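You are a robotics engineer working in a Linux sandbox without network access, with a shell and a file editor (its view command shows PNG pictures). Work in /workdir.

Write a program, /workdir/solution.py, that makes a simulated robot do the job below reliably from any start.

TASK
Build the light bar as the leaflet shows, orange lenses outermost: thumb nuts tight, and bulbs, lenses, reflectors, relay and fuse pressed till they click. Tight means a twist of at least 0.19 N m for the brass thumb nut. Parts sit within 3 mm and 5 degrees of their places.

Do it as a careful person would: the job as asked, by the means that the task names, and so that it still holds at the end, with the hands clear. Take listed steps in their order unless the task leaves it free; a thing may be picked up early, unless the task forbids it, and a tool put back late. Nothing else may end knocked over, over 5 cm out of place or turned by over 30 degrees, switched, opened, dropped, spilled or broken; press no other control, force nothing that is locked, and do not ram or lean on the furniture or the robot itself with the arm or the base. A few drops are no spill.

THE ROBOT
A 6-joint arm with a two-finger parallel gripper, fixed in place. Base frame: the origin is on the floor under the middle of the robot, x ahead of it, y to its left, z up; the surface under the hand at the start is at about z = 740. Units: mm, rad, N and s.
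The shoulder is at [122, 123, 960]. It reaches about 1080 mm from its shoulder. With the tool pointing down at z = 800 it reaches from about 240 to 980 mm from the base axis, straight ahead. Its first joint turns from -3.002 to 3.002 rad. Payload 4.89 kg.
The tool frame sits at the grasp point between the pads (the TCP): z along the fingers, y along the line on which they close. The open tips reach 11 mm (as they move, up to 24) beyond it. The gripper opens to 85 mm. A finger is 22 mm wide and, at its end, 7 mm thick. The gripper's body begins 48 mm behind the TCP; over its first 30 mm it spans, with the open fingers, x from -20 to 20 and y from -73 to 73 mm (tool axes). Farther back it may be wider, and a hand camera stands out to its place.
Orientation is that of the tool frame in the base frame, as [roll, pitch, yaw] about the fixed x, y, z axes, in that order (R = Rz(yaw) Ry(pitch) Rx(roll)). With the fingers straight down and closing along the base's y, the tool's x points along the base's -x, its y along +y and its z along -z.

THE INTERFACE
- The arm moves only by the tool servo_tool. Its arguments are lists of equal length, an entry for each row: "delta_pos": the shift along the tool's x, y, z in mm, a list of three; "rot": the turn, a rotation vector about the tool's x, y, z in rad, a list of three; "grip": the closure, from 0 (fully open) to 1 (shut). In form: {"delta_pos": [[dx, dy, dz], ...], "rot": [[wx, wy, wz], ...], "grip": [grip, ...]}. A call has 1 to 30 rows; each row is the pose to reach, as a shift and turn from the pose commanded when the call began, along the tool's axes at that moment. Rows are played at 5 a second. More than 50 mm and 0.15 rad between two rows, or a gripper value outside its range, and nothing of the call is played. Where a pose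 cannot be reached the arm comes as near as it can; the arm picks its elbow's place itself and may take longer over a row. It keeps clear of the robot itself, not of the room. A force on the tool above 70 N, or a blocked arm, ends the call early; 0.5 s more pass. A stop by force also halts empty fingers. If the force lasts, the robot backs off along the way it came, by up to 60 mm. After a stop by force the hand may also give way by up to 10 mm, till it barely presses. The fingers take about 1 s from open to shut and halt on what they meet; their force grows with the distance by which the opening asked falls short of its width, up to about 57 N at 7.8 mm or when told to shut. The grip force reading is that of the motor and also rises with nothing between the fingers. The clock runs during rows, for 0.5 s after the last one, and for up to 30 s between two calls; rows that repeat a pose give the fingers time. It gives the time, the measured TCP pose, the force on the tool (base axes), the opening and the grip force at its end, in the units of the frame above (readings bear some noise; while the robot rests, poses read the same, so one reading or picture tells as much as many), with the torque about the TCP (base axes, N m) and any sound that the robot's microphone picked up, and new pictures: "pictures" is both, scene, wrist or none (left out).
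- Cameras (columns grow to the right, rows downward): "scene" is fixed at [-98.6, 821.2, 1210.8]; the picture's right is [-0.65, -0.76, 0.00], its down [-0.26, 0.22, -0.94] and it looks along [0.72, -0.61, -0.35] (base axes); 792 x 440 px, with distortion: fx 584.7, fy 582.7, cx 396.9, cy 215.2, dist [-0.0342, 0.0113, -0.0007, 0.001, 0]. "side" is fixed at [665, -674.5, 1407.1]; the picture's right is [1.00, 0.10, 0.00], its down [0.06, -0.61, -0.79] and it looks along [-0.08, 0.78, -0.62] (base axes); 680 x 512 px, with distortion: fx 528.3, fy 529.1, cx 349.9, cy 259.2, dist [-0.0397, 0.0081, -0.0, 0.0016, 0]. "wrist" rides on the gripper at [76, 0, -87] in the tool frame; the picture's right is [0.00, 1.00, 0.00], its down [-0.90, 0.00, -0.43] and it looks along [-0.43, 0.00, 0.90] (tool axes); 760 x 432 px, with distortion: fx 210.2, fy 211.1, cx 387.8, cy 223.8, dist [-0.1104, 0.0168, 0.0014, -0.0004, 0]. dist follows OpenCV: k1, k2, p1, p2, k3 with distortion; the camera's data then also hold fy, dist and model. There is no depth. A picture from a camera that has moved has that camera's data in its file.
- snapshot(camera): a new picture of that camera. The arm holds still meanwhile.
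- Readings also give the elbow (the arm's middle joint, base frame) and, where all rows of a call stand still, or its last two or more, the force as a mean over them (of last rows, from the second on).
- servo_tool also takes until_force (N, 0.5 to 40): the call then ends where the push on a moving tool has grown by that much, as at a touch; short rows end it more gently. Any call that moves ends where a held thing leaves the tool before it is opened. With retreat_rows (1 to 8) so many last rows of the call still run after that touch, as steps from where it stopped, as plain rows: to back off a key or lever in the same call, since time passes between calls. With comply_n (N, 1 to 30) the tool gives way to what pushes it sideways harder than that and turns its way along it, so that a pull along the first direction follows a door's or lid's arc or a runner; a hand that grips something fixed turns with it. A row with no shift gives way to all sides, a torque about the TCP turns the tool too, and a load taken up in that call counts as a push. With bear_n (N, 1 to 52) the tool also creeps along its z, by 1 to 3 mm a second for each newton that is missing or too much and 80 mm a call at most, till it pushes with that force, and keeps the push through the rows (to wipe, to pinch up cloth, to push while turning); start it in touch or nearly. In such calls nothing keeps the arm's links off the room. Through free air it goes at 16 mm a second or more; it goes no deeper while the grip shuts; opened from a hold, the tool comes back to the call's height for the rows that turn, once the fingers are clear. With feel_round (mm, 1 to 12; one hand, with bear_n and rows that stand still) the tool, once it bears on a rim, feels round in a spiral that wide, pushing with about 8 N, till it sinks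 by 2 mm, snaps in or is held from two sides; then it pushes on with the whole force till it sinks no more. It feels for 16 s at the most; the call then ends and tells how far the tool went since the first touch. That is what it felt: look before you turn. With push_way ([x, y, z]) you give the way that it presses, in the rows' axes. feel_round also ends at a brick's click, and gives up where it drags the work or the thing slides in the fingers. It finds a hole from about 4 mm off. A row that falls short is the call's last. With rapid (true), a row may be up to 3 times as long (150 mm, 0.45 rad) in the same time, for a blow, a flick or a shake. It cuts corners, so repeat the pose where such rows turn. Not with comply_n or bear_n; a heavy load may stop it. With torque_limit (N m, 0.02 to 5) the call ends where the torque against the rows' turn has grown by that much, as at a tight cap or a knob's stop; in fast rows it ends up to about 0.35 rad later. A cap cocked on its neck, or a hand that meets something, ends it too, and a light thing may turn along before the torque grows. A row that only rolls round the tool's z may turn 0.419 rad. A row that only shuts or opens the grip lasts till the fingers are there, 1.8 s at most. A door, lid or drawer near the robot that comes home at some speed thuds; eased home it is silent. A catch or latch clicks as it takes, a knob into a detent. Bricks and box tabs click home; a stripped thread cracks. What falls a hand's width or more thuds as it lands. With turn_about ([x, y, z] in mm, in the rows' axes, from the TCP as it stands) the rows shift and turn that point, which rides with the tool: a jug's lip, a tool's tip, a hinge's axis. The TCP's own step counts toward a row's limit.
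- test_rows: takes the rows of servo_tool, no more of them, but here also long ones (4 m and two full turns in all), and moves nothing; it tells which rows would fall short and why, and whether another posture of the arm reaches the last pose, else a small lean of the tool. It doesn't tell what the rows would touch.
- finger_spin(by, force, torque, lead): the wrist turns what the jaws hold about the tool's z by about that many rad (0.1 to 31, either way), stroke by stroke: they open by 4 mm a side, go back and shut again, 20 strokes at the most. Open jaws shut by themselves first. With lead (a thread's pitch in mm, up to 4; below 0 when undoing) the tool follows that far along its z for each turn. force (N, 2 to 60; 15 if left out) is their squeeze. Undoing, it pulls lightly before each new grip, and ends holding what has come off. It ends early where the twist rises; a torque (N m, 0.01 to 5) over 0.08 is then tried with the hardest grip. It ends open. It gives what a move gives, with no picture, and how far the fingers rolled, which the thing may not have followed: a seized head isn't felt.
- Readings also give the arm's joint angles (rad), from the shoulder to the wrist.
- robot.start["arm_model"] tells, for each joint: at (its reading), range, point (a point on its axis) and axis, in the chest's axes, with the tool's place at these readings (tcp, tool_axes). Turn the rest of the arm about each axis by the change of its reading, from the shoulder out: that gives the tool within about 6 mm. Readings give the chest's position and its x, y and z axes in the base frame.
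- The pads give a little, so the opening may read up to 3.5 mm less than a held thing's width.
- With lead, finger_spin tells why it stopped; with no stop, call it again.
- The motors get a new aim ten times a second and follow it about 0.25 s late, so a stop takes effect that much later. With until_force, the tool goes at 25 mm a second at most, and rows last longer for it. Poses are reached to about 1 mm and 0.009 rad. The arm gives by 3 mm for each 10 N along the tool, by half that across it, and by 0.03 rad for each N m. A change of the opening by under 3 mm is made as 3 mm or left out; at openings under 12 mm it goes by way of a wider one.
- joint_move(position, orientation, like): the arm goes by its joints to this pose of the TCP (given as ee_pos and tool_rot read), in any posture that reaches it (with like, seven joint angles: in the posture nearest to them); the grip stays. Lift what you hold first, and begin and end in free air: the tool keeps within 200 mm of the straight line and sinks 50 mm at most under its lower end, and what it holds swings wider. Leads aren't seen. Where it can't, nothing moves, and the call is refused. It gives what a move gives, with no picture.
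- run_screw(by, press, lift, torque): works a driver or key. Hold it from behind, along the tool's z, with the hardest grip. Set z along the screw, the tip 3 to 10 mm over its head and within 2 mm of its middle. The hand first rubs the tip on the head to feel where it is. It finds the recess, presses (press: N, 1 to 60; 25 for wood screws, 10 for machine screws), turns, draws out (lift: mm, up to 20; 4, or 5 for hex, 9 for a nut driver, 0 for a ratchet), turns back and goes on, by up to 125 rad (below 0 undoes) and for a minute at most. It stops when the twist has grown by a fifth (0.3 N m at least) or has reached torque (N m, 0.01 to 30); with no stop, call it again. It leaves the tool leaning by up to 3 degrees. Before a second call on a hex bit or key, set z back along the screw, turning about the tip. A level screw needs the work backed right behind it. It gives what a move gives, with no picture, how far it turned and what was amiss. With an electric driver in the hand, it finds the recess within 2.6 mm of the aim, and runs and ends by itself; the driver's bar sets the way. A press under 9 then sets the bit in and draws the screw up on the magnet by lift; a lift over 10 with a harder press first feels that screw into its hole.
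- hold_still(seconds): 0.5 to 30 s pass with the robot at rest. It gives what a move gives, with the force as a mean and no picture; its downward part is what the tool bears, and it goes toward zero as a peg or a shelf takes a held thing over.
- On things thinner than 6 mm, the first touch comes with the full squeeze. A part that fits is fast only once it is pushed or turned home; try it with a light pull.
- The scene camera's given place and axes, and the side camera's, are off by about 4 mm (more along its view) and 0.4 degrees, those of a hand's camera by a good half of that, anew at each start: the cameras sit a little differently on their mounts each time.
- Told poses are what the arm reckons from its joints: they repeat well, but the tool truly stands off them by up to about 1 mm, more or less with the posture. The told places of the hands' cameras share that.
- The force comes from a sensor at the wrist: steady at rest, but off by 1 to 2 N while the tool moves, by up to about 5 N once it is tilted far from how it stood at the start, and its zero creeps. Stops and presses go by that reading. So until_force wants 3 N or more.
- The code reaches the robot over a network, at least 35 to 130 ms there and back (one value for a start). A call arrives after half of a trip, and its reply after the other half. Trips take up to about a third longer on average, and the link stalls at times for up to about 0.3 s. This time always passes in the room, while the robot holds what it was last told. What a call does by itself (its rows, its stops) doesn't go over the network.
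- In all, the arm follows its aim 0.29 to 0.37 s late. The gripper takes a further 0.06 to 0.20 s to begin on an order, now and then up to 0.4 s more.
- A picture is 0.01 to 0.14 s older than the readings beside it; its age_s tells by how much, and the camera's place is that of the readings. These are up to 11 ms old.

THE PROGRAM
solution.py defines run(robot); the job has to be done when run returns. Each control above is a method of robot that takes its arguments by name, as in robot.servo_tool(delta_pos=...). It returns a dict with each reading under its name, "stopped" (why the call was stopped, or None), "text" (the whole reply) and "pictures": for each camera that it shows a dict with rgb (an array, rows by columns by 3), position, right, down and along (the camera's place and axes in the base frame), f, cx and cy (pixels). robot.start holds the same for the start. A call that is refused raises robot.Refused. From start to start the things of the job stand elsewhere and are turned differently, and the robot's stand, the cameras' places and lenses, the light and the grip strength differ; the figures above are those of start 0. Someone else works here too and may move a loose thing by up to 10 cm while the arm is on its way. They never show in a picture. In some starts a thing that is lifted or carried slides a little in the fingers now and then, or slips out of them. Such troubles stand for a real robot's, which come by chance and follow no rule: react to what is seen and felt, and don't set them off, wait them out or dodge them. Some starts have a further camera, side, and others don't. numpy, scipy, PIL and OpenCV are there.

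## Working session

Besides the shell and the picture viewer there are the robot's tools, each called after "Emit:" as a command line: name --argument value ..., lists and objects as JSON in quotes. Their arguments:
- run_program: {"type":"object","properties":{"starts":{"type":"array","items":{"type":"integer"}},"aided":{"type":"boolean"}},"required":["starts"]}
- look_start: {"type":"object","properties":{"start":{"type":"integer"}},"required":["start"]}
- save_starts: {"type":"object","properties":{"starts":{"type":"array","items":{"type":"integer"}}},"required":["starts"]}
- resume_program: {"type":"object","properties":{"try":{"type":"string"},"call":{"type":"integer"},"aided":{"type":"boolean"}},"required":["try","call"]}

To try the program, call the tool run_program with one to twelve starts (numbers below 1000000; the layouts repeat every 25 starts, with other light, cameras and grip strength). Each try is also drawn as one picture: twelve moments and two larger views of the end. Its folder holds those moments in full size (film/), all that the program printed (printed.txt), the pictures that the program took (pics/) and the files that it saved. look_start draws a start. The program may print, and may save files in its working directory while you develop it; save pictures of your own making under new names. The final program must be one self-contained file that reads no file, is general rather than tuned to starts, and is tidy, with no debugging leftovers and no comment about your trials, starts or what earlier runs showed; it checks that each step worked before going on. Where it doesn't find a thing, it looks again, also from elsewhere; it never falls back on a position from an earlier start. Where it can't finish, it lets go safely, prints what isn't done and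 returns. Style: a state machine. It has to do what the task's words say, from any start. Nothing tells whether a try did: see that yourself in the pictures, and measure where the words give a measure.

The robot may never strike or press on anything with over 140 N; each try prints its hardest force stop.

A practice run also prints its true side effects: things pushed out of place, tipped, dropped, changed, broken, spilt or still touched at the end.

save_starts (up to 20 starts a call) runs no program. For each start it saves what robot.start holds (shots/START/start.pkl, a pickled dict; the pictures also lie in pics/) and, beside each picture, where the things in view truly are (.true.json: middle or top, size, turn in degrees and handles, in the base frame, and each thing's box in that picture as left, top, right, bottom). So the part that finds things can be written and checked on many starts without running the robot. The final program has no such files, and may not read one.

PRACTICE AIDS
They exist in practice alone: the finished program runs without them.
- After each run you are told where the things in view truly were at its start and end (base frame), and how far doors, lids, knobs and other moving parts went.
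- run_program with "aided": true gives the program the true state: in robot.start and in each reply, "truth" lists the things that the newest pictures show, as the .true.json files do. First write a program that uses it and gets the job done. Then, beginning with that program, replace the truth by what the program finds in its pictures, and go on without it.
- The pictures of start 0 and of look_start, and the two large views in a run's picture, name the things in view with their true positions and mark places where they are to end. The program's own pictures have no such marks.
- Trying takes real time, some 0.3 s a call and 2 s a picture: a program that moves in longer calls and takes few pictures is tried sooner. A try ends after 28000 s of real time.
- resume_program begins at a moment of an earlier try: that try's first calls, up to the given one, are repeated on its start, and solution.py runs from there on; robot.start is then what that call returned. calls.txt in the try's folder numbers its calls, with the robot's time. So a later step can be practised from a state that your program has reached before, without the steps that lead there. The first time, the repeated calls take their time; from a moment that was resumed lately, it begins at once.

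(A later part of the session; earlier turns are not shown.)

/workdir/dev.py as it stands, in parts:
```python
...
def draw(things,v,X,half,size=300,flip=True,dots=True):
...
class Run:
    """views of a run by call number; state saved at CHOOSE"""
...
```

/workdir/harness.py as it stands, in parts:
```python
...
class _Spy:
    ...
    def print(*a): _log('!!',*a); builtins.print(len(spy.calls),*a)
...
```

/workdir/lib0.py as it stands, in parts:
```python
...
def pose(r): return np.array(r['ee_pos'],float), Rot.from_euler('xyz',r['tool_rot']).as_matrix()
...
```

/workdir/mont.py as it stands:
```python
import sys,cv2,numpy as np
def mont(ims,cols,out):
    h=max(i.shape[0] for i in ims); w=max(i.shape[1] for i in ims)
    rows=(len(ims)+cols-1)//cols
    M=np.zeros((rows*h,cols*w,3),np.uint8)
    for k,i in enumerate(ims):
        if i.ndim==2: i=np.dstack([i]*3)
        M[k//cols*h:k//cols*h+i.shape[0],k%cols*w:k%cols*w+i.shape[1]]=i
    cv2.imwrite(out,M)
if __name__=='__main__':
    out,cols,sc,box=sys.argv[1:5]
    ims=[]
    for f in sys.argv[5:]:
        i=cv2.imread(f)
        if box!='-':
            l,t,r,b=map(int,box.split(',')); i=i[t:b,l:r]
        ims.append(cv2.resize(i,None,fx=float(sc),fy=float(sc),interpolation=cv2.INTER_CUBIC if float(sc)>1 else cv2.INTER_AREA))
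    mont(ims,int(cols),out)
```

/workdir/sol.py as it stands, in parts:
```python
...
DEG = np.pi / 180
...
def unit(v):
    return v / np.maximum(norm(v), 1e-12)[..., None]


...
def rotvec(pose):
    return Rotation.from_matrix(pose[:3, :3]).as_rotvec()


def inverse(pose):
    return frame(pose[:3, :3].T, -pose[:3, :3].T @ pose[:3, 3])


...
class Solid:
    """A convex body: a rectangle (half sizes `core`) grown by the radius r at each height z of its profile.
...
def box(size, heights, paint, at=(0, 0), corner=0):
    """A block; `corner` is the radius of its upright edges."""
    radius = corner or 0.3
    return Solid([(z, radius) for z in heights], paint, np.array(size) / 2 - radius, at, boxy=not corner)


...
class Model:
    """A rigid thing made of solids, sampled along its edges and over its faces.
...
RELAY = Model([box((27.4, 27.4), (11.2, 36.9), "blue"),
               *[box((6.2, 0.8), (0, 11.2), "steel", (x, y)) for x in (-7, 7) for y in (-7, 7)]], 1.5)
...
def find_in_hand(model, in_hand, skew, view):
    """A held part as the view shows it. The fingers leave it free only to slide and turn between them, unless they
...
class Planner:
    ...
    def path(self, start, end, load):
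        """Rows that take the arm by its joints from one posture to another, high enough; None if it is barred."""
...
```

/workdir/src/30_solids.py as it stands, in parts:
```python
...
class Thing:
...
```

```bash
cd /workdir && grep -n "def find_in_hand" -A42 sol.py; for d in runs/03[1-6]*; do awk -v r=$d '/^[A-Z]/{on=($0~/^ALIGN relay/)} on&&/held/{sub(/at\[.*/,""); s=s $0} END{if(s)print substr(r,6), s}' $d/log.txt 2>/dev/null; done | sed 's/  */ /g'
```

```text
962:def find_in_hand(model, in_hand, skew, view):
963-    """A held part as the view shows it. The fingers leave it free only to slide and turn between them, unless they
964-    took it with a skew, some of which may be left. Of a round part, only a shift across the view can be told."""
965-    pads, expected = apply(view.tool, Z * (finger_tip(view.opening) - 6)), view.tool @ in_hand
966-    across, play = view.tool[:3, 1], 0.003 + abs(skew) / 2
967-    side = unit(np.cross(across, pads - view.eye))
968-    sight = np.cross(side, across)
969-    deep, swivel = (0.1, 0.004) if model in ROUND else (0.5, 0.03)
970-    stiffness = leeway(0.5, 0.2 + 20 * abs(skew), deep, play, swivel, play, axes=np.column_stack([side, across, sight]))
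971-
972-    def fitted(change, reaches):
973-        thing = Thing(model, change @ expected)
974-        thing.likeness = likeness(thing, [view], (), stiffness, reaches)
975-        return thing
976-
977-    changes = [about(pads, turn(Z, -share * skew)) for share in (0.3, 0.6, 1) if skew]
978-    if model in ROUND:
979-        changes += [shift(slide * side) for slide in np.arange(-10, 11, 2)]
980-    else:
981-        changes += [shift(slide * side + depth * sight) @ about(pads, turn(across, tilt / model.radius))
982-                    for slide, depth in ((0, 0), (4, 0), (-4, 0), (0, 5), (5, 6), (-5, 6), (0, -5))
983-                    for tilt in (0, -4, 4)]
984-    held = fitted(np.eye(4), (3, 2, 2))
985-    reaches = (3, 2) if model in ROUND else (6, 4, 2)
986-    slid = max((fitted(change, reaches) for change in changes), key=lambda thing: thing.likeness)
987-    slid = fitted(slid.pose @ inverse(expected), (3, 2, 2))
988-    return slid if slid.likeness > 1.15 * held.likeness + 0.05 else held
989-
990-
991-# ---------------------------------------------------------------- the job
992-
993-@dataclass(eq=False)
994-class Kind:
995-    name: str
996-    model: Model
997-    body: tuple  # the heights between which the fingers may take it
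998-    entry: float  # how far above its seat it first meets what guides it
999-    rests: tuple  # which of its directions point up where it is put down to be gripped anew, best first
1000-    clicks: bool = True
1001-    drop: float = 0.0  # how far above its seat it may be let go
1002-    slides: bool = False  # whether it gives the fingers too little hold to be pressed home in their grip
1003-
1004-    @property
031_start52 held 1.16 d[-0.3 -0.12 0.25] r[-0.01 -0.18 0.02] held 1.06 d[-0.12 -0.01 0.12] r[-0.01 -0.1 0.03] 
031_start53 held 1.27 d[ 0.14 0.05 -0.08] r[-0.04 -0.21 0.07] held 1.28 d[ 0.02 0.02 -0.04] r[-0.04 0.02 0.06] 
031_start56 held 1.07 d[-0.68 -0.06 0.39] r[-0. -2.27 -0.02] held 1.14 d[-0.45 -0.08 0.49] r[ 0.01 -0.13 -0.03] 
031_start61 held 1.14 d[-0.48 0.01 -0.52] r[-0.01 -1.05 0.02] held 1.21 d[-0.01 0.01 0.01] r[-0. -0.01 0.01] 
031_start63 held 1.30 d[-0.92 -0.07 0.41] r[ 0. -1.7 -0.03] held 1.37 d[-0.31 -0.02 0.35] r[ 0.02 -0.16 -0.04] 
031_start65 held 1.49 d[-2.47 0.5 3.45] r[0.02 1.92 0.13] held 1.42 d[ 0.21 0.06 -0.27] r[-0.01 0.05 0.03] 
031_start67 held 1.19 d[-0.2 0.06 -0.58] r[-0.03 -0.57 0.07] held 1.19 d[ 0.1 0.06 -0.22] r[-0.02 -0.08 0.05] 
031_start68 held 1.09 d[-0.64 -0.02 0.41] r[-0. -2.36 -0. ] held 1.15 d[-0.4 -0.09 0.45] r[-0.01 -0.09 -0.02] 
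031_start69 held 1.47 d[-2.73 -0.53 2.73] r[-0.01 -2.47 -0.15] held 1.44 d[ 0.15 -0.03 -0.21] r[ 0.02 0.02 -0.03] 
031_start74 held 1.09 d[-0.6 0.01 0.45] r[ 0.02 -2.39 -0.02] held 1.11 d[-0.34 0.04 0.39] r[ 0.03 -0.06 -0.03] 
031_start85 held 1.22 d[-0.54 -0.02 0.7 ] r[ 0.03 -0.44 -0.03] held 1.32 d[-0.36 -0. 0.48] r[ 0.04 0.06 -0.05] 
034_start57 held 0.94 d[-0.27 -0.07 -0.71] r[-0. -2.39 -0.04] held 0.72 d[-0.1 -0.04 0.17] r[-0.05 1.55 0.04] held 1.00 d[-0.64 -0.16 0.87] r[ 0. -0.77 -0.04] held 0.95 d[-0.29 -0.03 0.42] r[ 0.02 0.25 -0.03] 
035_start100 held 1.20 d[-0.41 -0. -0.43] r[-0.01 -1.24 0.01] held 1.18 d[ 0.02 -0.01 -0.02] r[-0.02 -0.03 0.02] 
035_start101 held 1.36 d[0.19 0.06 0.13] r[0. 0.44 0.02] held 1.40 d[0.04 0.05 0.01] r[0.01 0.24 0.01] 
035_start104 held 1.34 d[ 0.08 0.03 -0.15] r[ 0. -0.12 0. ] held 1.33 d[ 0.07 0.03 -0.05] r[0.01 0.07 0. ] 
035_start105 held 0.81 d[-0.3 -0.07 0.12] r[ 0.02 -0.01 -0.03] held 0.73 d[-0.2 -0.03 0.18] r[ 0.01 0.09 -0.03] 
035_start107 held 1.03 d[-0.43 -0.22 0.77] r[ 0.02 2.05 -0.08] held 1.20 d[-0.2 -0.08 0.33] r[ 0.04 0.23 -0.07] 
035_start108 held 1.34 d[-0.2 -0.23 1.21] r[-0.01 -2.74 -0.06] held 1.37 d[-0.38 -0.03 0.54] r[-0. -0.36 -0.01] 
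035_start109 held 1.28 d[-0.31 0.05 0.23] r[ 0. -0.92 0.01] held 1.31 d[-0.13 -0. 0.18] r[ 0. -0.03 -0. ] 
035_start110 held 1.06 d[-0.81 0.09 0.79] r[ 0.04 -0.82 -0.03] held 1.18 d[-0.05 0.08 0.13] r[ 0.04 0.1 -0.01] 
035_start112 held 1.44 d[-0.91 0.03 6.61] r[0. 7.07 0. ] held 1.34 d[ 0.05 0.02 -0.06] r[0. 0.05 0. ] 
035_start114 held 1.08 d[-0.1 0.16 0.33] r[-0.02 0.09 0.04] held 0.96 d[-0.03 -0.01 0.1 ] r[-0.03 -0.06 0.01] 
035_start121 held 1.13 d[-0.72 0. 0.32] r[ 0. -1.98 -0. ] held 1.20 d[-0.35 0. 0.37] r[ 0.01 -0.08 -0.01] 
035_start122 held 1.02 d[-0.42 -0.11 -0.63] r[-0.05 -2.85 0.04] held 1.02 d[ 0.36 -0.08 0.47] r[-0.04 1.3 0.02] 
036_start102 held 0.92 d[0.06 0.06 0.1 ] r[ 0. -0.2 -0. ] held 0.83 d[-0.09 0.05 0.09] r[-0.01 -0.19 0.01] 
036_start103 held 1.19 d[-0.13 -0.07 -0.44] r[ 0.02 0.54 -0.06] held 1.17 d[ 0.1 -0.03 -0.17] r[ 0.01 -0.02 -0.04] 
036_start106 held 1.16 d[-0.58 -0.02 -0.14] r[-0. -2.13 -0.01] held 1.23 d[-0.12 -0.01 0.11] r[-0. -0.1 -0. ] 
036_start111 held 1.31 d[-0.1 0.01 -0.05] r[-0.02 -1.15 0.03] held 1.29 d[-0.02 0. 0.01] r[-0.02 -0.07 0.03] 
036_start113 held 1.30 d[-0.84 0.05 0.48] r[ 0.04 -1.95 -0.03] held 1.34 d[-0.55 0.28 0.64] r[ 0.04 -0.27 0.05] 
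036_start115 held 1.47 d[-2.35 0.62 2.56] r[ 0.06 -2.26 0.13] held 1.48 d[ 0.14 0.02 -0.22] r[-0. 0.04 0.01] 
036_start116 held 1.23 d[-0.37 -0.1 0.57] r[ 0.01 -1.34 -0.04] held 1.28 d[-0.35 -0.11 0.44] r[-0.01 -0.13 -0.03] 
036_start117 held 1.38 d[-0.16 0.1 -0.32] r[-0.03 -1.2 0.09] held 1.39 d[ 0.03 0.05 -0.07] r[-0.04 -0.09 0.08] 
036_start118 held 1.23 d[-0.83 -0.32 0.3 ] r[-0.04 -1.56 -0.06] held 1.32 d[-0.37 -0.13 0.04] r[-0.03 -0.92 -0.01] 
036_start119 held 1.10 d[ 0.16 -0.05 0.53] r[-0.01 0.81 -0. ] held 1.19 d[-0.13 -0.08 0.18] r[-0.02 0.01 -0.01] 
036_start120 held 1.31 d[-0.36 -0.06 0.02] r[ 0. -1.15 -0.02] held 1.29 d[-0.09 -0.07 0.14] r[-0. -0.01 -0.02] 
036_start123 held 1.24 d[-0.85 -0.02 -0.24] r[ 0.02 -1.29 -0.04] held 1.27 d[-0.13 0. 0.1 ] r[ 0.01 -0.15 -0.02] 
```

```bash
cd /workdir && cat dev.py; sed -n 1,70p src/35_models.py
```

```text
from sol import *
import pickle,glob,json,time,sys
from mont import mont
np.set_printoptions(precision=2,suppress=True,linewidth=170)
def load(s,mount=None):
    f=sorted(glob.glob(f'runs/00[5-7]_start{s}/log.pkl'))[0] if isinstance(s,int) else f'runs/{s}/log.pkl'
    L=pickle.load(open(f,'rb')); m=mount or Mount(); V=[]
    for l in L:
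        p=dict(l['pic'])
        if p['rgb'].ndim<3: p['rgb']=cv2.imdecode(p['rgb'],1)
        v=View(p,l['pose'][:3,3] if 'pose' in l else l['p'],l['w'],m); v.tag=l['tag']; v.truth=l.get('truth'); v.told=p['position']; V.append(v)
    return V
def bgr(a): return np.ascontiguousarray(np.clip(a,0,255).astype(np.uint8)[...,::-1])
def table_frame(V):
    g=[np.array(t['centre']) for t in V[0].truth if 'gasket' in t['name']]
    u=unit(g[0]-g[1]); return frame(np.column_stack([np.cross(u,Z),u,Z]),[*((g[0]+g[1])/2)[:2],740])
def mosaic(V,F,xs,ys,z):
    P=apply(F,np.stack(np.broadcast_arrays(xs[:,None],ys[None],z),-1))
    best=np.full(P.shape[:2],1e9); im=np.zeros(P.shape)
    for v in V:
        d=np.where(v.shows(P),norm(P-v.eye),1e10); m=d<best; best[m]=d[m]; im[m]=v.sample(v.project(P))[m]
    return im
def draw(things,v,X,half,size=300,flip=True,dots=True):
    u,w=v.project(np.array(X,float)); h=half*v.focal[0]/norm(np.array(X)-v.eye)
    s=size/(2*h); M=np.array([[s,0,size/2-s*u],[0,s,size/2-s*w]])
    im=cv2.warpAffine(v.rgb,M,(size,size),flags=cv2.INTER_CUBIC); im=bgr(im*min(2.2,120/im.mean()))
    for t in things:
        tr=Tracing(t,v,[o for o in things if o is not t])
        for p in v.project(apply(t.pose,t.model.points[tr.index])):
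            cv2.circle(im,tuple(np.round((M@[*p,1])*16).astype(int)),12,(0,255,0),-1,cv2.LINE_AA,4)
    return np.ascontiguousarray(im[::-1,::-1]) if flip else im
def truepose(t,model):
    return shift(t['centre'])@turn(Z,t['yaw']*DEG)@shift(-model.middle)
def measure(sets,sel,names):
    """sets: (thing,views,others); sel(P,ways)->mask; names: dict name-> fn(P)->displacement field"""
    A=[];b=[];W=[]
    for th,V,O in sets:
        for t in trace(th,V,O):
            t.match(th.pose,3); P=th.model.points[t.index]; m=sel(P,th.model.ways[t.index])
            if m.sum()==0: continue
            g=t.slope[m]@th.pose[:3,:3]
            A.append(np.column_stack([(f(P[m])*g).sum(1) for f in names.values()])); b.append(t.offset[m]); W.append(t.weight[m]*(1+t.offset[m]**2))
    A=np.vstack(A);b=np.concatenate(b);W=np.concatenate(W); x=np.zeros(A.shape[1])
    for sg in (2,1,.5,.4,.4,.4):
        w=W/(1+((A@x-b)/sg)**2); x=np.linalg.solve((A.T*w)@A+np.eye(len(x))*.1,(A.T*w)@b)
    return ' '.join(f'{k}{v:+.2f}' for k,v in zip(names,x))+f'  n={len(b)} res={np.median(np.abs(A@x-b)):.2f}'
def ring(sets,z,at=(0,0),rad=1e3,rin=0,round_=False):
    c=np.array([*at,0]); sel=lambda P,w:(np.abs(P[:,2]-z)<.01)&(norm(P[:,:2]-at)<rad)&(norm(P[:,:2]-at)>rin)&(np.abs(w[:,2])<.01)
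    n={'dx':lambda P:X,'dy':lambda P:Y,'dz':lambda P:Z}
    P=sets[0][0].model.points; P=P[sel(P,sets[0][0].model.ways)]; h=np.abs(P-c).max(0)
    if round_: n['dD']=lambda P:unit((P-c)*[1,1,0])/2
    else: n['dX']=lambda P:(P-c)*X/h[0]/2; n['dY']=lambda P:(P-c)*Y/h[1]/2
    print('ring z',z,at,2*h[:2],measure(sets,sel,n))
def loadc(s):
    V=load(s); m,b=pickle.load(open('mounts_ba.pkl','rb'))[s if isinstance(s,int) else int(s.split('start')[1])]; V[0].mount.pose=m
    return V,Thing(BAR,b)
def rest(model,R,xy,z):
    P=R@shift(-model.middle); return shift(*xy,z-apply(P,model.corners)[:,2].min())@P
def brute(model,views,xy,z,Rs,yaws,others=()):
    out=[]
    for R in Rs:
        for y in yaws:
            th=Thing(model,rest(model,turn(Z,y*DEG)@R,xy,z)); sc=fit(th,views,others,LEVEL,(8,6,4,3,2)); out.append((sc,th))
    out.sort(key=lambda o:-o[0]); th=out[0][1]; sc=fit(th,views,others); print([round(o[0],2) for o in out[:4]],round(sc,2),th.middle,th.pose[:3,2],th.pose[:3,0]); return th
def shape_fit(build,par,sets,its=(3,3,2,2,2),sig=2.0):
    """sets: [thing,views,others,stiffness]"""
    par=dict(par); p0=np.array(list(par.values()),float); keys=list(par)
    for reach in its:
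        M=build(**par); D=[]
        for k in keys:
            for e in (1e-3,-1e-3):
                M2=build(**{**par,k:par[k]+e})
                if M2.points.shape==M.points.shape and np.abs(M2.points-M.points).max()<.01: D.append((M2.points-M.points)/e); break
            else: D.append(0*M.points)
        D=np.array(D); H=np.eye(len(keys))/sig**2; g=-H@(np.array(list(par.values()))-p0); sc=[]
        for th,V,O,K in sets:
            th.model=M; sc.append(fit(th,V,O,K,(reach,2)))
            T=[t.match(th.pose,reach) for t in trace(th,V,O)]
            if not T: continue
            A=np.vstack([np.hstack([np.einsum('nk,pnk->np',t.slope@th.pose[:3,:3],D[:,t.index]),t.rows(th.middle)]) for t in T]); b=np.concatenate([t.offset for t in T]); w=np.concatenate([t.weight for t in T])
            n=len(keys); N=(A.T*w)@A; r=(A.T*w)@b; N[n:,n:]+=K; Ni=np.linalg.inv(N[n:,n:])
            H+=N[:n,:n]-N[:n,n:]@Ni@N[n:,:n]; g+=r[:n]-N[:n,n:]@Ni@r[n:]
        d=np.linalg.solve(H,g)
        for k,x in zip(keys,d): par[k]+=x*1.3
        print(round(np.mean(sc),3),end=' ')
    sd=np.sqrt(np.diag(np.linalg.inv(H)))
    print(' '.join(f'{k}={v:.2f}({s:.2f})' for (k,v),s in zip(par.items(),sd))); M=build(**par)
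    for s in sets: s[0].model=M
    return M
NAMES={GASKET:'gasket',BACK:'back',NUT:'nut',BULB:'bulb',RED_LENS:'red lens',ORANGE_LENS:'orange lens',REFLECTOR:'reflector',RELAY:'relay',FUSE:'fuse'}
def judge(found,truth):
    out=[]
    for M,n in ((NUT,4),(BULB,4),(RED_LENS,2),(ORANGE_LENS,2),(REFLECTOR,2),(RELAY,1),(FUSE,1)):
        f=[t for t in found if t.model is M]
        e=[min([norm(t.middle-q['centre']) for t in f]+[99]) for q in truth if NAMES[M] in q['name']]
        out.append(f"{NAMES[M][:4]}{'' if len(f)==n else '!!'+str(len(f))} {min([t.likeness for t in f]+[1]):.2f}"+(f' e{max(e):.1f}' if e and max(e)>2 else ''))
    return ' | '.join(out)
INV={v:k for k,v in NAMES.items()}
def world(s):
    w=pickle.load(open(f'v/world{s}.pkl','rb')); b=Bench(); b.bar=Thing(BAR,shift(w['bar'][:3,3])@turn(Z,heading(w['bar'][:3,0]))); b.boards=[Thing(BOARDS[i],shift(0,0,b.level-740)@p) for i,p in w['boards']]; b.leaflet=Thing(LEAFLET,w['leaflet'])
    b.loose=[Thing(INV[n],p) for n,p in w['parts']]
    return b,Planner(Kinematics(pickle.load(open(f'shots/{s}/start.pkl','rb'))),b)
def lean(p): return int(round(angle_between(p[:3,2],-Z)/DEG*(1 if p[2,0]>-.02 else -1)))
class Run:
    """views of a run by call number; state saved at CHOOSE"""
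    def __init__(s,name):
        import io
        s.dir=sorted(glob.glob(f'runs/{name}*'))[0]; s.r=pickle.load(open(s.dir+'/rec.pkl','rb')); s.calls=s.r['calls']
        F=sorted(glob.glob(s.dir+'/pics/*_wrist.png'),key=lambda f:int(f.split('/')[-1].split('_')[0]))
        K=[i+1 for i,c in enumerate(s.calls) if 'wrist' in c[2]['pictures']]; s.files=dict(zip(K,F[-len(K):])); s.mount=s.state(max(s.r['saves']))[2] if s.r['saves'] else Mount()
    def state(s,call):
        import io,sol
        M=[BAR,*BOARDS,LEAFLET,*KINDS,*KINDS.values()]
        class U(pickle.Unpickler):
            def persistent_load(s,p): return M[p[1]] if p[0]=='m' else getattr(sol,p[1])
        return U(io.BytesIO(s.r['saves'][max(k for k in s.r['saves'] if k<=call)])).load()
    def __getitem__(s,k):
        q=s.calls[k-1][2]; p=dict(q['pictures']['wrist'],rgb=cv2.imread(s.files[k])[...,::-1]); return View(p,np.array(q['ee_pos']),q['grip_width'],s.mount)
    def crops(s,ks,X,half,things=(),size=300,cols=4,out='v/o.png'): mont([draw(list(things),s[k],X,half,size) for k in ks],cols,out)
    def whole(s,ks,cols=2,sc=1,out='v/o.png'): mont([cv2.resize(cv2.imread(s.files[k]),None,fx=sc,fy=sc,interpolation=cv2.INTER_AREA) for k in ks],cols,out)
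class Plain(Run):
    """views of a run without harness, by picture number"""
    def __init__(s,name):
        s.dir='runs/'+name; s.mount=Mount(); s.files={int(f.split('/')[-1].split('_')[0]):f for f in glob.glob(s.dir+'/pics/*_wrist.png')}; s.open={}
    def __getitem__(s,k):
        p=json.load(open(s.files[k][:-3]+'json')); p['rgb']=cv2.imread(s.files[k])[...,::-1]
        v=View(p,np.zeros(3),s.open.get(k,85.2),s.mount); v.tool[:3,3]=p['position']-v.tool[:3,:3]@Mount.STATED[:3,3]; return v
# ---------------------------------------------------------------- the kit

BAR_TOP, BOARD_TOP = 14.0, 8.5
LAMPS = [(-140, 26), (140, 26)]
HOLES, BAYS = (-62, 62), (-26, 26)
STUDS = [(x + dx, y) for x, y in LAMPS for dx in HOLES]
PEGS = [(-140, -36), (140, -36)]
RELAY_SOCKET, FUSE_SOCKET = (0, 30), (0, -30)

BAR = Model([Solid([(3, 2.6), (11, 2.8), (13, 2), (BAR_TOP, 0.1)], "white", (217, 62), boxy=True, soft=(0, 1, 3)),
             box((34, 34), (BAR_TOP, 26.5), "black", RELAY_SOCKET, 3),
             box((36, 16), (BAR_TOP, 27.5), "black", FUSE_SOCKET, 3),
             *[drum(5, (BAR_TOP, 40), "steel", at) for at in STUDS],
             *[drum(8, (BAR_TOP, 19), "black", at) for at in PEGS],
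             *[drum(8, [BAR_TOP], "brass", (x + dx, y)) for x, y in LAMPS for dx in BAYS]], 3)


def board(holder, height):
    return Model([box((199.6, 323.6), (0, BOARD_TOP), "wood"),
                  box(holder, (BOARD_TOP, height), "grey", (68, -106.5), 2),
                  *[box((8, 50), (BOARD_TOP, 16.5), "any", (x, 134)) for x in (-45, 45)],
                  *[box((19.6, 19.6), (BOARD_TOP, 16.6), "grey", (x, -140.5), 2) for x in (-43, 19)],
                  *[drum(11.8, [16.6], "any", (x, -140.5)) for x in (-43, 19)]], 3)


BOARDS = [board((31.8, 31.8), 20.6), board((33.7, 15.7), 21.6)]
LEAFLET = Model([box((420, 297), (-1, 0), "white", (0, 148.5))], 6)
LEAFLET_STANCE = turn(X, 60 * DEG)
GASKET = Model([box((148, 56), (0, 4), "black", corner=7),
                *[drum(7.4, [4], "any", (x, 0)) for x in HOLES],
                *[drum(12.5, [4], "any", (x, 0)) for x in BAYS]], 2.5)
BACK = Model([box((148, 56), (0, 9.8), "grey", corner=7),
              *[box((1.4, 41.5), (9.8, 14.6), "grey", (x + dx, 0)) for x in BAYS for dx in (-18.1, 18.1)],
              *[box((34.8, 1.4), (9.8, 14.6), "grey", (x, y)) for x in BAYS for y in (-20, 20)],
              *[box((34.8, 38.6), [9.8], "steel", (x, 0)) for x in BAYS],
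              *[drum(18, (9.8, 13.2), "steel", (x, 0)) for x in BAYS],
              *[drum(11, [13.2], "any", (x, 0)) for x in BAYS],
              *[drum(7, [9.8], "any", (x, 0)) for x in HOLES]], 2.5)
NUT = Model([drum(16, (0, 4), "brass"),
             Solid([(4, 8), (6, 11.8), (17.6, 11.8), (18, 3.3)], ["brass"] * 4 + ["any"]),
             drum(8.2, [0], "any", facing=-1)], 1.5)
BULB = Model([Solid([(0, 4), (1, 4.8), (10, 4.8)], "steel", soft=(0,)),
              Solid([(10, 6.3), (13, 6.9), (17, 6.9), (23.2, 6.9), (26.6, 6.9), (27.6, 6.3)],
                    ["steel", "steel", "white", "yellow", "white", "white", "white"], soft=(1, 4)),
              drum(8, [27.6], "yellow")], 1.3, 0.27)
RED_LENS, ORANGE_LENS = (
    Model([Solid([(0, 2.7), (26, 2.7), (27.7, 1.7), (28.6, 0.3)], paint, (19.2, 21.3), soft=(1, 3)),
           Solid([(0, 0.3)], paint, (19.2, 21.2), boxy=True, facing=-1)], 2, 0.45) for paint in ("red", "orange"))
REFLECTOR = Model([Solid([(0, 21.9), (7.8, 21.9), (9.7, 19.8)], ["black", "black", "any", "red"])], 2)
RELAY = Model([box((27.4, 27.4), (11.2, 36.9), "blue"),
               *[box((6.2, 0.8), (0, 11.2), "steel", (x, y)) for x in (-7, 7) for y in (-7, 7)]], 1.5)
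FUSE = Model([box((28.8, 8.4), (12.6, 33), "yellow"),
              *[box((8, 0.8), (0, 12.6), "steel", (x, 0)) for x in (-8.4, 8.4)]], 1.5)
PLATES, ROUND = (GASKET, BACK), (NUT, BULB, REFLECTOR)
```

```bash
cd /workdir && cat > t31.py <<'E'
from dev import *
ims=[]
for r in ('031_start65','035_start112','031_start74'):
    R=Run(r); H=[h for h in R.r['held'] if h[1]=='relay']
    k,_,ih,sk=H[0]; v=R[k]; t0=Thing(RELAY,v.tool@ih); t1=find_in_hand(RELAY,ih,sk,v)
    ims+=[draw([],v,t0.middle,32,420),draw([t0],v,t0.middle,32,420),draw([t1],v,t0.middle,32,420)]
mont(ims,3,'v/o.png')
E
OMP_NUM_THREADS=1 python t31.py; cat src/30_solids.py
```

```text
# ---------------------------------------------------------------- solid models

class Solid:
    """A convex body: a rectangle (half sizes `core`) grown by the radius r at each height z of its profile.

    `paint` names the colour of the bottom, of each band of the profile and of the top. A `boxy` solid has
    sharp upright edges, `soft` lists the rings of the profile that show only in outline, and a solid with a
    single ring is a flat mark.
    """

    def __init__(self, profile, paint, core=(0, 0), at=(0, 0), boxy=False, soft=(), facing=1):
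        self.profile, self.soft, self.boxy, self.flat = np.array(profile, float), soft, boxy, len(profile) == 1
        self.paint = [paint] * (len(profile) + 1) if isinstance(paint, str) else paint
        quarter = [45] if boxy else np.linspace(0, 90, 4) if any(core) else np.arange(0, 90, 15)
        angles = (np.arange(4)[:, None] * 90 + quarter).ravel() * DEG
        corners = np.repeat([[1, 1], [-1, 1], [-1, -1], [1, -1]], len(quarter), axis=0) * np.array(core) + at
        outward = np.column_stack([np.cos(angles), np.sin(angles)]) * (np.sqrt(2) if boxy else 1)
        self.rings = np.array([np.insert(corners + r * outward, 2, z, axis=1) for z, r in self.profile])
        self.chords = np.roll(self.rings, -1, axis=1) - self.rings
        walls = unit(np.cross(self.chords[:-1], np.diff(self.rings, axis=0)))
        cap = np.tile(Z * facing, (1, len(angles), 1))
        self.normals = np.concatenate([cap if self.flat else -cap, walls, cap])
        self.planes = np.vstack([walls.reshape(-1, 3), -Z, Z])
        self.limits = np.append((walls * self.rings[:-1]).sum(-1), [-self.profile[0, 0], self.profile[-1, 0]])
        self.middle = self.rings[[0, -1]].mean((0, 1))
        self.radius = norm(self.rings - self.middle).max()

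    def edges(self, step):
        """Rows of point, direction, both faces' normals, length and whether it shows off the outline too."""
        def rows(start, chord, first, second, sharp):
            count = max(1, round(norm(chord) / step))
            return [[*(start + chord * (k + 0.5) / count), *unit(chord), *first, *second, norm(chord) / count, sharp]
                    for k in range(count)]

        found = []
        for j, i in np.ndindex(self.rings.shape[:2]):
            point, above = self.rings[j, i], self.normals[j + 1]
            found += rows(point, self.chords[j, i], self.normals[j, i], above[i], j not in self.soft)
            if j + 1 < len(self.rings):
                found += rows(point, self.rings[j + 1, i] - point, above[i - 1], above[i], self.boxy)
        return np.array(found)

    def faces(self, step):
        """Evenly spread points of the surface, with their normals and the names of their colours."""
        def spread(length):
            count = max(1, round(length / step))
            return (np.arange(count) + 0.5) / count

        found = []
        for j in range(len(self.rings) - 1):
            run = np.append(0, np.cumsum(norm(self.chords[j])))
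            for along in spread(run[-1]) * run[-1]:
                i = np.searchsorted(run, along) - 1
                low, high = self.rings[j:j + 2, i] + self.chords[j:j + 2, i] * (along - run[i]) / (run[i + 1] - run[i])
                found += [(low + (high - low) * k, self.normals[j + 1, i], self.paint[j + 1])
                          for k in spread(norm(high - low))]
        for j in (-1,) if self.flat else (0, -1):
            low, size = self.rings[j].min(0), np.ptp(self.rings[j], axis=0)
            grid = low + size * [(u, v, 0) for u in spread(size[0]) for v in spread(size[1])]
            found += [(point, self.normals[j, 0], self.paint[j]) for point in grid[self.within(grid, j) > 0.5]]
        return [np.array(column) for column in zip(*found)] or [np.zeros((0, 3)), np.zeros((0, 3)), np.zeros(0, str)]

    def within(self, points, ring):
        inward = unit(np.cross(Z, self.chords[ring]))
        return (points @ inward.T - (self.rings[ring] * inward).sum(1)).min(1)

    def covers(self, points):
        if self.flat:
            return (np.abs(points[:, 2] - self.profile[0, 0]) < 0.2) & (self.within(points, 0) > -0.5)
        return (points @ self.planes.T - self.limits).max(1) < 0.1

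    def span(self, origins, ways, inset=0.0):
        """Where the lines origin + t * way enter and leave the solid; they miss it if they leave first."""
        room, rate = self.limits - inset - origins @ self.planes.T, ways @ self.planes.T
        crossing = room / np.where(np.abs(rate) < 1e-9, 1e-9, rate)
        return (np.where(rate <= -1e-9, crossing, -np.inf).max(-1), np.where(rate > -1e-9, crossing, np.inf).min(-1))


def box(size, heights, paint, at=(0, 0), corner=0):
    """A block; `corner` is the radius of its upright edges."""
    radius = corner or 0.3
    return Solid([(z, radius) for z in heights], paint, np.array(size) / 2 - radius, at, boxy=not corner)


def drum(diameter, heights, paint, at=(0, 0), facing=1):
    return Solid([(z, diameter / 2) for z in heights], paint, at=at, facing=facing)


class Model:
    """A rigid thing made of solids, sampled along its edges and over its faces.
    `clearness` is the share of its edges that a fair picture shows."""

    def __init__(self, solids, step, clearness=0.5):
        self.clearness = clearness
        self.solids = [solid for solid in solids if not solid.flat]
        edges = np.vstack([solid.edges(step) for solid in solids])
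        self.points, self.ways, self.sides = edges[:, :3], edges[:, 3:6], edges[:, 6:12].reshape(-1, 2, 3)
        self.lengths, self.sharp = edges[:, 12], edges[:, 13] > 0
        faces = []
        for solid in solids:
            columns = solid.faces(1.5 * step)
            hidden = np.zeros(len(columns[0]), bool)
            for other in solids:
                if other is not solid and not solid.flat:
                    hidden |= other.covers(columns[0])
            faces.append([column[~hidden] for column in columns])
        self.skin, self.normals, paints = (np.concatenate(column) for column in zip(*faces))
        self.paints, self.patch = np.array([BITS[name] for name in paints]), (1.5 * step) ** 2
        self.corners = np.vstack([solid.rings.reshape(-1, 3) for solid in self.solids])
        self.cloud = np.vstack([self.skin, self.points[self.sharp], self.corners])
        self.middle = (self.corners.min(0) + self.corners.max(0)) / 2
        self.radius = norm(self.corners - self.middle).max()

    def hides(self, points, eye):
        """Which of the points can't be seen from the eye (all in the model's frame)."""
        hidden, ways = np.zeros(len(points), bool), unit(eye - points)
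        for solid in self.solids:
            offset = solid.middle - points
            near = np.flatnonzero((offset ** 2).sum(1) - (offset * ways).sum(1) ** 2 < solid.radius ** 2)
            if len(near):
                enter, leave = solid.span(points[near], ways[near], 0.12)
                hidden[near] |= leave > np.maximum(enter, 0)
        return hidden

    def outline(self, eye):
        """The edge samples that face the eye as an outline, a crease or a change of colour."""
        front = np.einsum("nsk,nk->ns", self.sides, eye - self.points) > 0
        return np.flatnonzero((front[:, 0] ^ front[:, 1]) | (self.sharp & front.all(1)))


@dataclass(eq=False)
class Thing:
    model: Model
    pose: np.ndarray
    likeness: float = 0.0

    @property
    def middle(self):
        return apply(self.pose, self.model.middle)

    @property
    def cloud(self):
        return apply(self.pose, self.model.cloud)

    def hides(self, points, eye):
        back = inverse(self.pose)
        return self.model.hides(apply(back, points), apply(back, eye))

    def spans(self, points, margin=0):
        """Which points lie over or under the thing's own ground plan."""
        offset = np.abs(apply(inverse(self.pose), points) - self.model.middle)
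        return np.all((offset < np.ptp(self.model.corners, axis=0) / 2 + margin)[..., :2], axis=-1)
```

View /workdir/v/o.png

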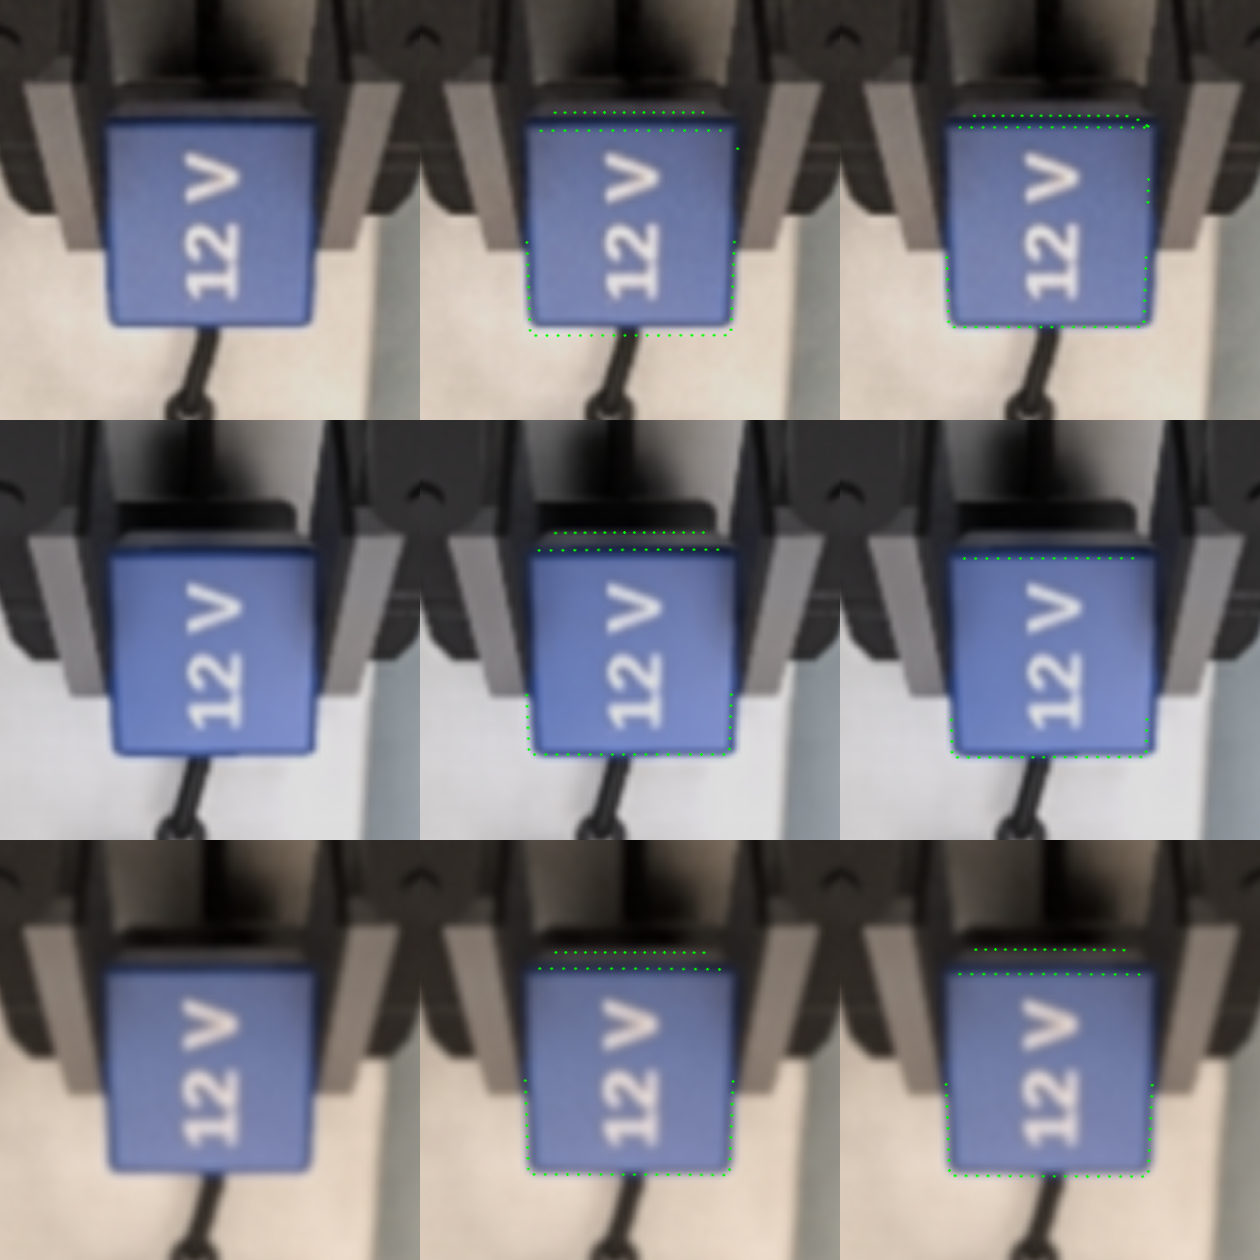

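```bash
cd /workdir && cat > t32.py <<'E'
from dev import *
import os,re
from multiprocessing import Pool
BL=[box((6.2, 0.8), (0, 11.2), "steel", (x, y)) for x in (-7, 7) for y in (-7, 7)]
def mk(w=27.8,b=1.0,top=37,boxy=True,soft=(1,)): return Model([Solid([(11.2,b+.3),(top-b,b+.3),(top,.3)],'blue',(w/2-b-.3,)*2,boxy=boxy,soft=soft),*BL],1.5)
MS={'old':RELAY,'B':mk(),'C':mk(boxy=False),'D':mk(28,1.3),'E':mk(27.8,.7)}
runs=[d.split('/')[1] for d in sorted(glob.glob('runs/03[1-6]*')) if os.path.exists(d+'/rec.pkl')]
def one(r):
    R=Run(r); H=[h for h in R.r['held'] if h[1]=='relay']
    if len(H)<2: return None
    out=[]
    for M in MS.values():
        ih=H[0][2]
        for h in H[:2]:
            v=R[h[0]]; t=find_in_hand(M,ih,0,v); ih=inverse(v.tool)@t.pose
        d=t.pose[:3,3]-(v.tool@H[0][2])[:3,3]; a=unit(np.cross(Z,v.tool[:3,1]))
        out.append((t.likeness,d@a,d[2],rotvec(ih@inverse(H[0][2]))[1]/DEG))
    return out
if __name__=='__main__':
    with Pool(os.cpu_count()) as p: O=p.map(one,runs)
    for r,o in zip(runs,O):
        if o: print(r[9:].ljust(4),' | '.join('%.2f %+.1f %+.1f %+.1f'%x for x in o))
    A=np.array([o for o in O if o]); print(A.mean(0)); print(A.std(0))
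E
OMP_NUM_THREADS=1 timeout 550 python t32.py
```

```text
52   1.06 -0.7 +0.0 -0.3 | 1.02 -0.8 -0.0 -0.5 | 1.02 -0.7 -0.0 -0.5 | 1.00 -0.9 -0.0 -0.5 | 1.03 -1.0 -0.1 -0.5
53   1.28 -0.0 +0.2 -0.2 | 1.27 +0.7 +0.4 +2.1 | 1.29 +0.7 +0.4 +2.1 | 1.33 +0.9 +0.8 +2.8 | 1.20 +0.5 +1.2 +1.5
56   0.12 +0.7 -0.2 +2.8 | 0.18 +5.3 -5.8 -10.7 | 0.33 +7.6 -4.9 -22.1 | 0.18 +5.2 -5.8 -10.9 | 0.18 +5.3 -5.8 -10.7
61   1.21 -1.1 -0.0 -1.1 | 1.04 -0.4 +0.4 +1.2 | 1.09 -0.4 +0.5 +1.3 | 1.07 -0.2 +1.0 +1.9 | 1.01 -0.5 +1.3 +0.6
63   0.51 +0.4 +1.3 -1.9 | 0.46 +0.4 +1.7 -1.9 | 0.58 -5.1 -7.3 +1.9 | 0.46 +0.5 +1.7 -2.1 | 0.47 +0.3 +1.5 -1.9
65   1.42 +1.1 -3.9 +2.0 | 1.24 +1.5 -0.1 +4.2 | 1.28 +1.6 -0.1 +4.3 | 1.32 +1.7 +0.3 +4.9 | 1.10 +1.4 -0.9 +3.6
67   1.19 -0.8 +0.5 -0.7 | 0.90 -0.2 +0.8 +1.5 | 0.95 -0.2 +0.7 +1.5 | 0.93 +0.1 +0.7 +2.1 | 0.96 -0.4 +1.5 +0.9
68   1.15 -0.9 -1.4 -2.5 | 1.08 -0.3 +0.0 -0.2 | 1.11 -0.3 +0.0 -0.2 | 1.13 -0.1 +0.3 +0.5 | 1.02 -0.4 -0.3 -0.9
69   1.44 -0.7 -3.6 -2.5 | 1.23 -0.4 -0.2 -0.0 | 1.25 -0.4 -0.2 -0.0 | 1.25 -0.2 +0.4 +0.7 | 1.14 -0.5 -0.7 -0.7
74   1.11 -0.8 -1.3 -2.4 | 1.02 -0.2 +0.2 -0.1 | 1.07 -0.2 +0.3 -0.1 | 1.06 +0.0 +0.4 +0.6 | 1.02 -0.3 -0.1 -0.8
85   1.32 -1.0 -1.2 -0.4 | 1.21 -1.4 +0.2 -3.2 | 1.29 -1.5 +0.1 -3.2 | 1.18 -1.6 +0.6 -3.9 | 1.27 -1.6 -0.7 -2.2
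57   0.72 -0.7 +0.5 -0.8 | 0.92 -0.7 +1.5 -1.5 | 0.96 -0.7 +1.5 -1.4 | 0.85 -0.9 +1.8 -2.2 | 0.91 -0.7 +0.7 -0.5
100  1.18 -1.0 +0.0 -1.3 | 1.04 -0.4 +0.6 +0.8 | 1.10 -0.4 +0.6 +0.8 | 1.08 -0.2 +1.1 +1.5 | 0.96 -0.6 +1.2 +0.2
101  1.40 +0.5 +0.1 +0.7 | 1.29 +0.7 -0.4 +0.5 | 1.37 +0.7 -0.4 +0.5 | 1.36 +0.9 -0.1 +1.2 | 1.20 +0.5 -0.7 -0.1
104  1.33 -0.1 +0.2 -0.1 | 1.11 +0.6 +1.1 +2.2 | 1.17 +0.6 +1.1 +2.2 | 1.11 +0.8 +1.3 +2.9 | 1.23 +0.4 +1.4 +1.6
105  0.73 -0.5 +0.1 +0.1 | 0.72 -1.1 +0.1 -0.8 | 0.71 -1.0 +0.1 -0.6 | 0.69 -1.3 +0.1 -0.7 | 0.72 -1.0 +0.1 -0.3
107  1.20 +0.1 -1.1 +2.3 | 1.26 -0.3 +0.1 -0.2 | 1.30 -0.2 +0.1 -0.2 | 1.18 -0.5 +0.3 -1.0 | 1.21 -0.2 -0.4 +0.6
108  1.37 -0.1 -1.6 -3.1 | 1.25 +0.5 +0.3 -0.4 | 1.27 +0.5 +0.3 -0.4 | 1.28 +0.8 -0.0 +0.2 | 1.26 +0.4 -0.6 -1.3
109  0.67 -0.0 +0.1 -1.1 | 0.63 -0.0 +0.3 -1.0 | 0.65 -0.1 +0.5 -1.0 | 0.61 -0.0 +0.5 -0.9 | 0.64 -0.0 +0.1 -1.0
110  1.18 -1.1 -0.9 -0.7 | 1.16 -1.4 +0.5 -3.5 | 1.19 -1.3 +0.6 -3.5 | 1.09 -1.6 +0.9 -4.2 | 1.22 -1.5 -0.2 -2.6
112  1.34 +5.6 -5.8 +7.1 | 1.25 +0.2 -0.2 -0.1 | 1.30 +0.2 -0.1 -0.1 | 1.30 +0.4 +0.3 +0.5 | 1.12 +0.0 +0.1 -0.8
114  0.96 -0.4 -0.2 +0.0 | 0.97 -0.8 -0.4 -0.2 | 0.97 -0.8 -0.4 -0.2 | 0.96 -0.8 -0.4 -0.2 | 0.98 -0.7 -0.3 -0.1
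121  1.20 -0.9 -1.3 -2.1 | 1.10 -0.3 +0.2 +0.2 | 1.15 -0.2 +0.1 +0.2 | 1.21 -0.1 +0.4 +0.9 | 1.09 -0.4 -0.2 -0.5
122  1.02 -0.5 +0.1 -1.6 | 1.03 -1.4 -0.0 -2.7 | 1.02 -0.8 +0.1 -2.5 | 1.12 -1.7 -0.1 -3.0 | 1.03 -1.4 -0.1 -2.3
102  0.83 -0.3 -0.1 -0.4 | 0.83 -0.6 -0.2 -0.4 | 0.83 -0.4 -0.2 -0.2 | 0.82 -0.7 -0.2 -0.4 | 0.84 -0.6 -0.2 -0.3
103  1.17 -0.3 +0.4 +0.5 | 0.99 +0.4 +1.0 +2.7 | 1.04 +0.4 +1.0 +2.7 | 1.00 +0.6 +0.8 +3.4 | 0.97 +0.1 +1.5 +2.1
106  0.22 +5.4 -4.9 -8.9 | 0.21 +5.6 -6.0 -9.3 | 0.24 +5.3 -4.0 -9.3 | 0.21 +5.7 -5.3 -12.6 | 0.22 +5.6 -6.0 -9.3
111  1.29 -0.5 -0.1 -1.2 | 1.33 +0.2 +0.5 +1.1 | 1.40 +0.2 +0.5 +1.1 | 1.39 +0.3 +1.2 +1.7 | 1.26 +0.0 +1.0 +0.4
113  0.67 -5.5 -8.0 +2.4 | 0.66 -5.5 -8.0 +2.3 | 0.65 -5.5 -7.9 +2.3 | 0.66 -5.5 -7.8 +2.3 | 0.67 -5.5 -8.1 +2.3
115  1.48 -0.5 -3.2 -2.2 | 1.31 -0.2 -0.3 +0.2 | 1.36 -0.2 -0.2 +0.2 | 1.37 +0.0 +0.3 +0.8 | 1.19 -0.3 -0.4 -0.5
116  0.64 +0.9 +1.4 -5.8 | 0.68 +3.8 -4.9 +1.9 | 0.69 +3.9 -5.0 +2.2 | 0.65 +0.6 +3.1 -7.6 | 0.63 +0.4 +3.2 -8.2
117  1.39 -0.8 +0.2 -1.3 | 1.33 -0.1 +0.1 +0.8 | 1.37 -0.1 +0.2 +0.8 | 1.42 +0.1 +0.7 +1.5 | 1.26 -0.3 +0.8 +0.2
118  1.32 -1.4 -1.1 -2.5 | 1.07 -0.8 +0.5 -0.3 | 1.10 -0.8 +0.5 -0.3 | 1.13 -0.6 +0.7 +0.4 | 1.06 -1.0 +0.3 -0.9
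119  1.19 +0.8 -0.4 +0.8 | 1.26 +1.4 +0.8 +3.1 | 1.30 +1.4 +0.8 +3.1 | 1.31 +1.6 +0.9 +3.7 | 1.13 +1.3 +0.6 +2.4
120  1.29 -0.6 -0.4 -1.2 | 1.30 +0.0 +0.2 +0.9 | 1.36 +0.0 +0.2 +0.9 | 1.33 +0.2 +0.9 +1.6 | 1.14 -0.1 +0.7 +0.2
123  1.27 -1.2 -0.6 -1.4 | 1.21 -0.6 +0.3 +0.7 | 1.29 -0.6 +0.3 +0.7 | 1.18 -0.4 +0.9 +1.4 | 1.12 -0.8 +0.5 +0.0
[[ 1.08 -0.19 -1.   -0.8 ]
 [ 1.01  0.1  -0.41 -0.29]
 [ 1.06  0.03 -0.56 -0.47]
 [ 1.03  0.08  0.07 -0.36]
 [ 0.98 -0.1  -0.23 -0.83]]
[[0.34 1.73 1.99 2.51]
 [0.3  1.84 2.13 2.87]
 [0.29 2.19 2.22 4.3 ]
 [0.31 1.78 2.06 3.65]
 [0.27 1.73 2.12 2.92]]
```

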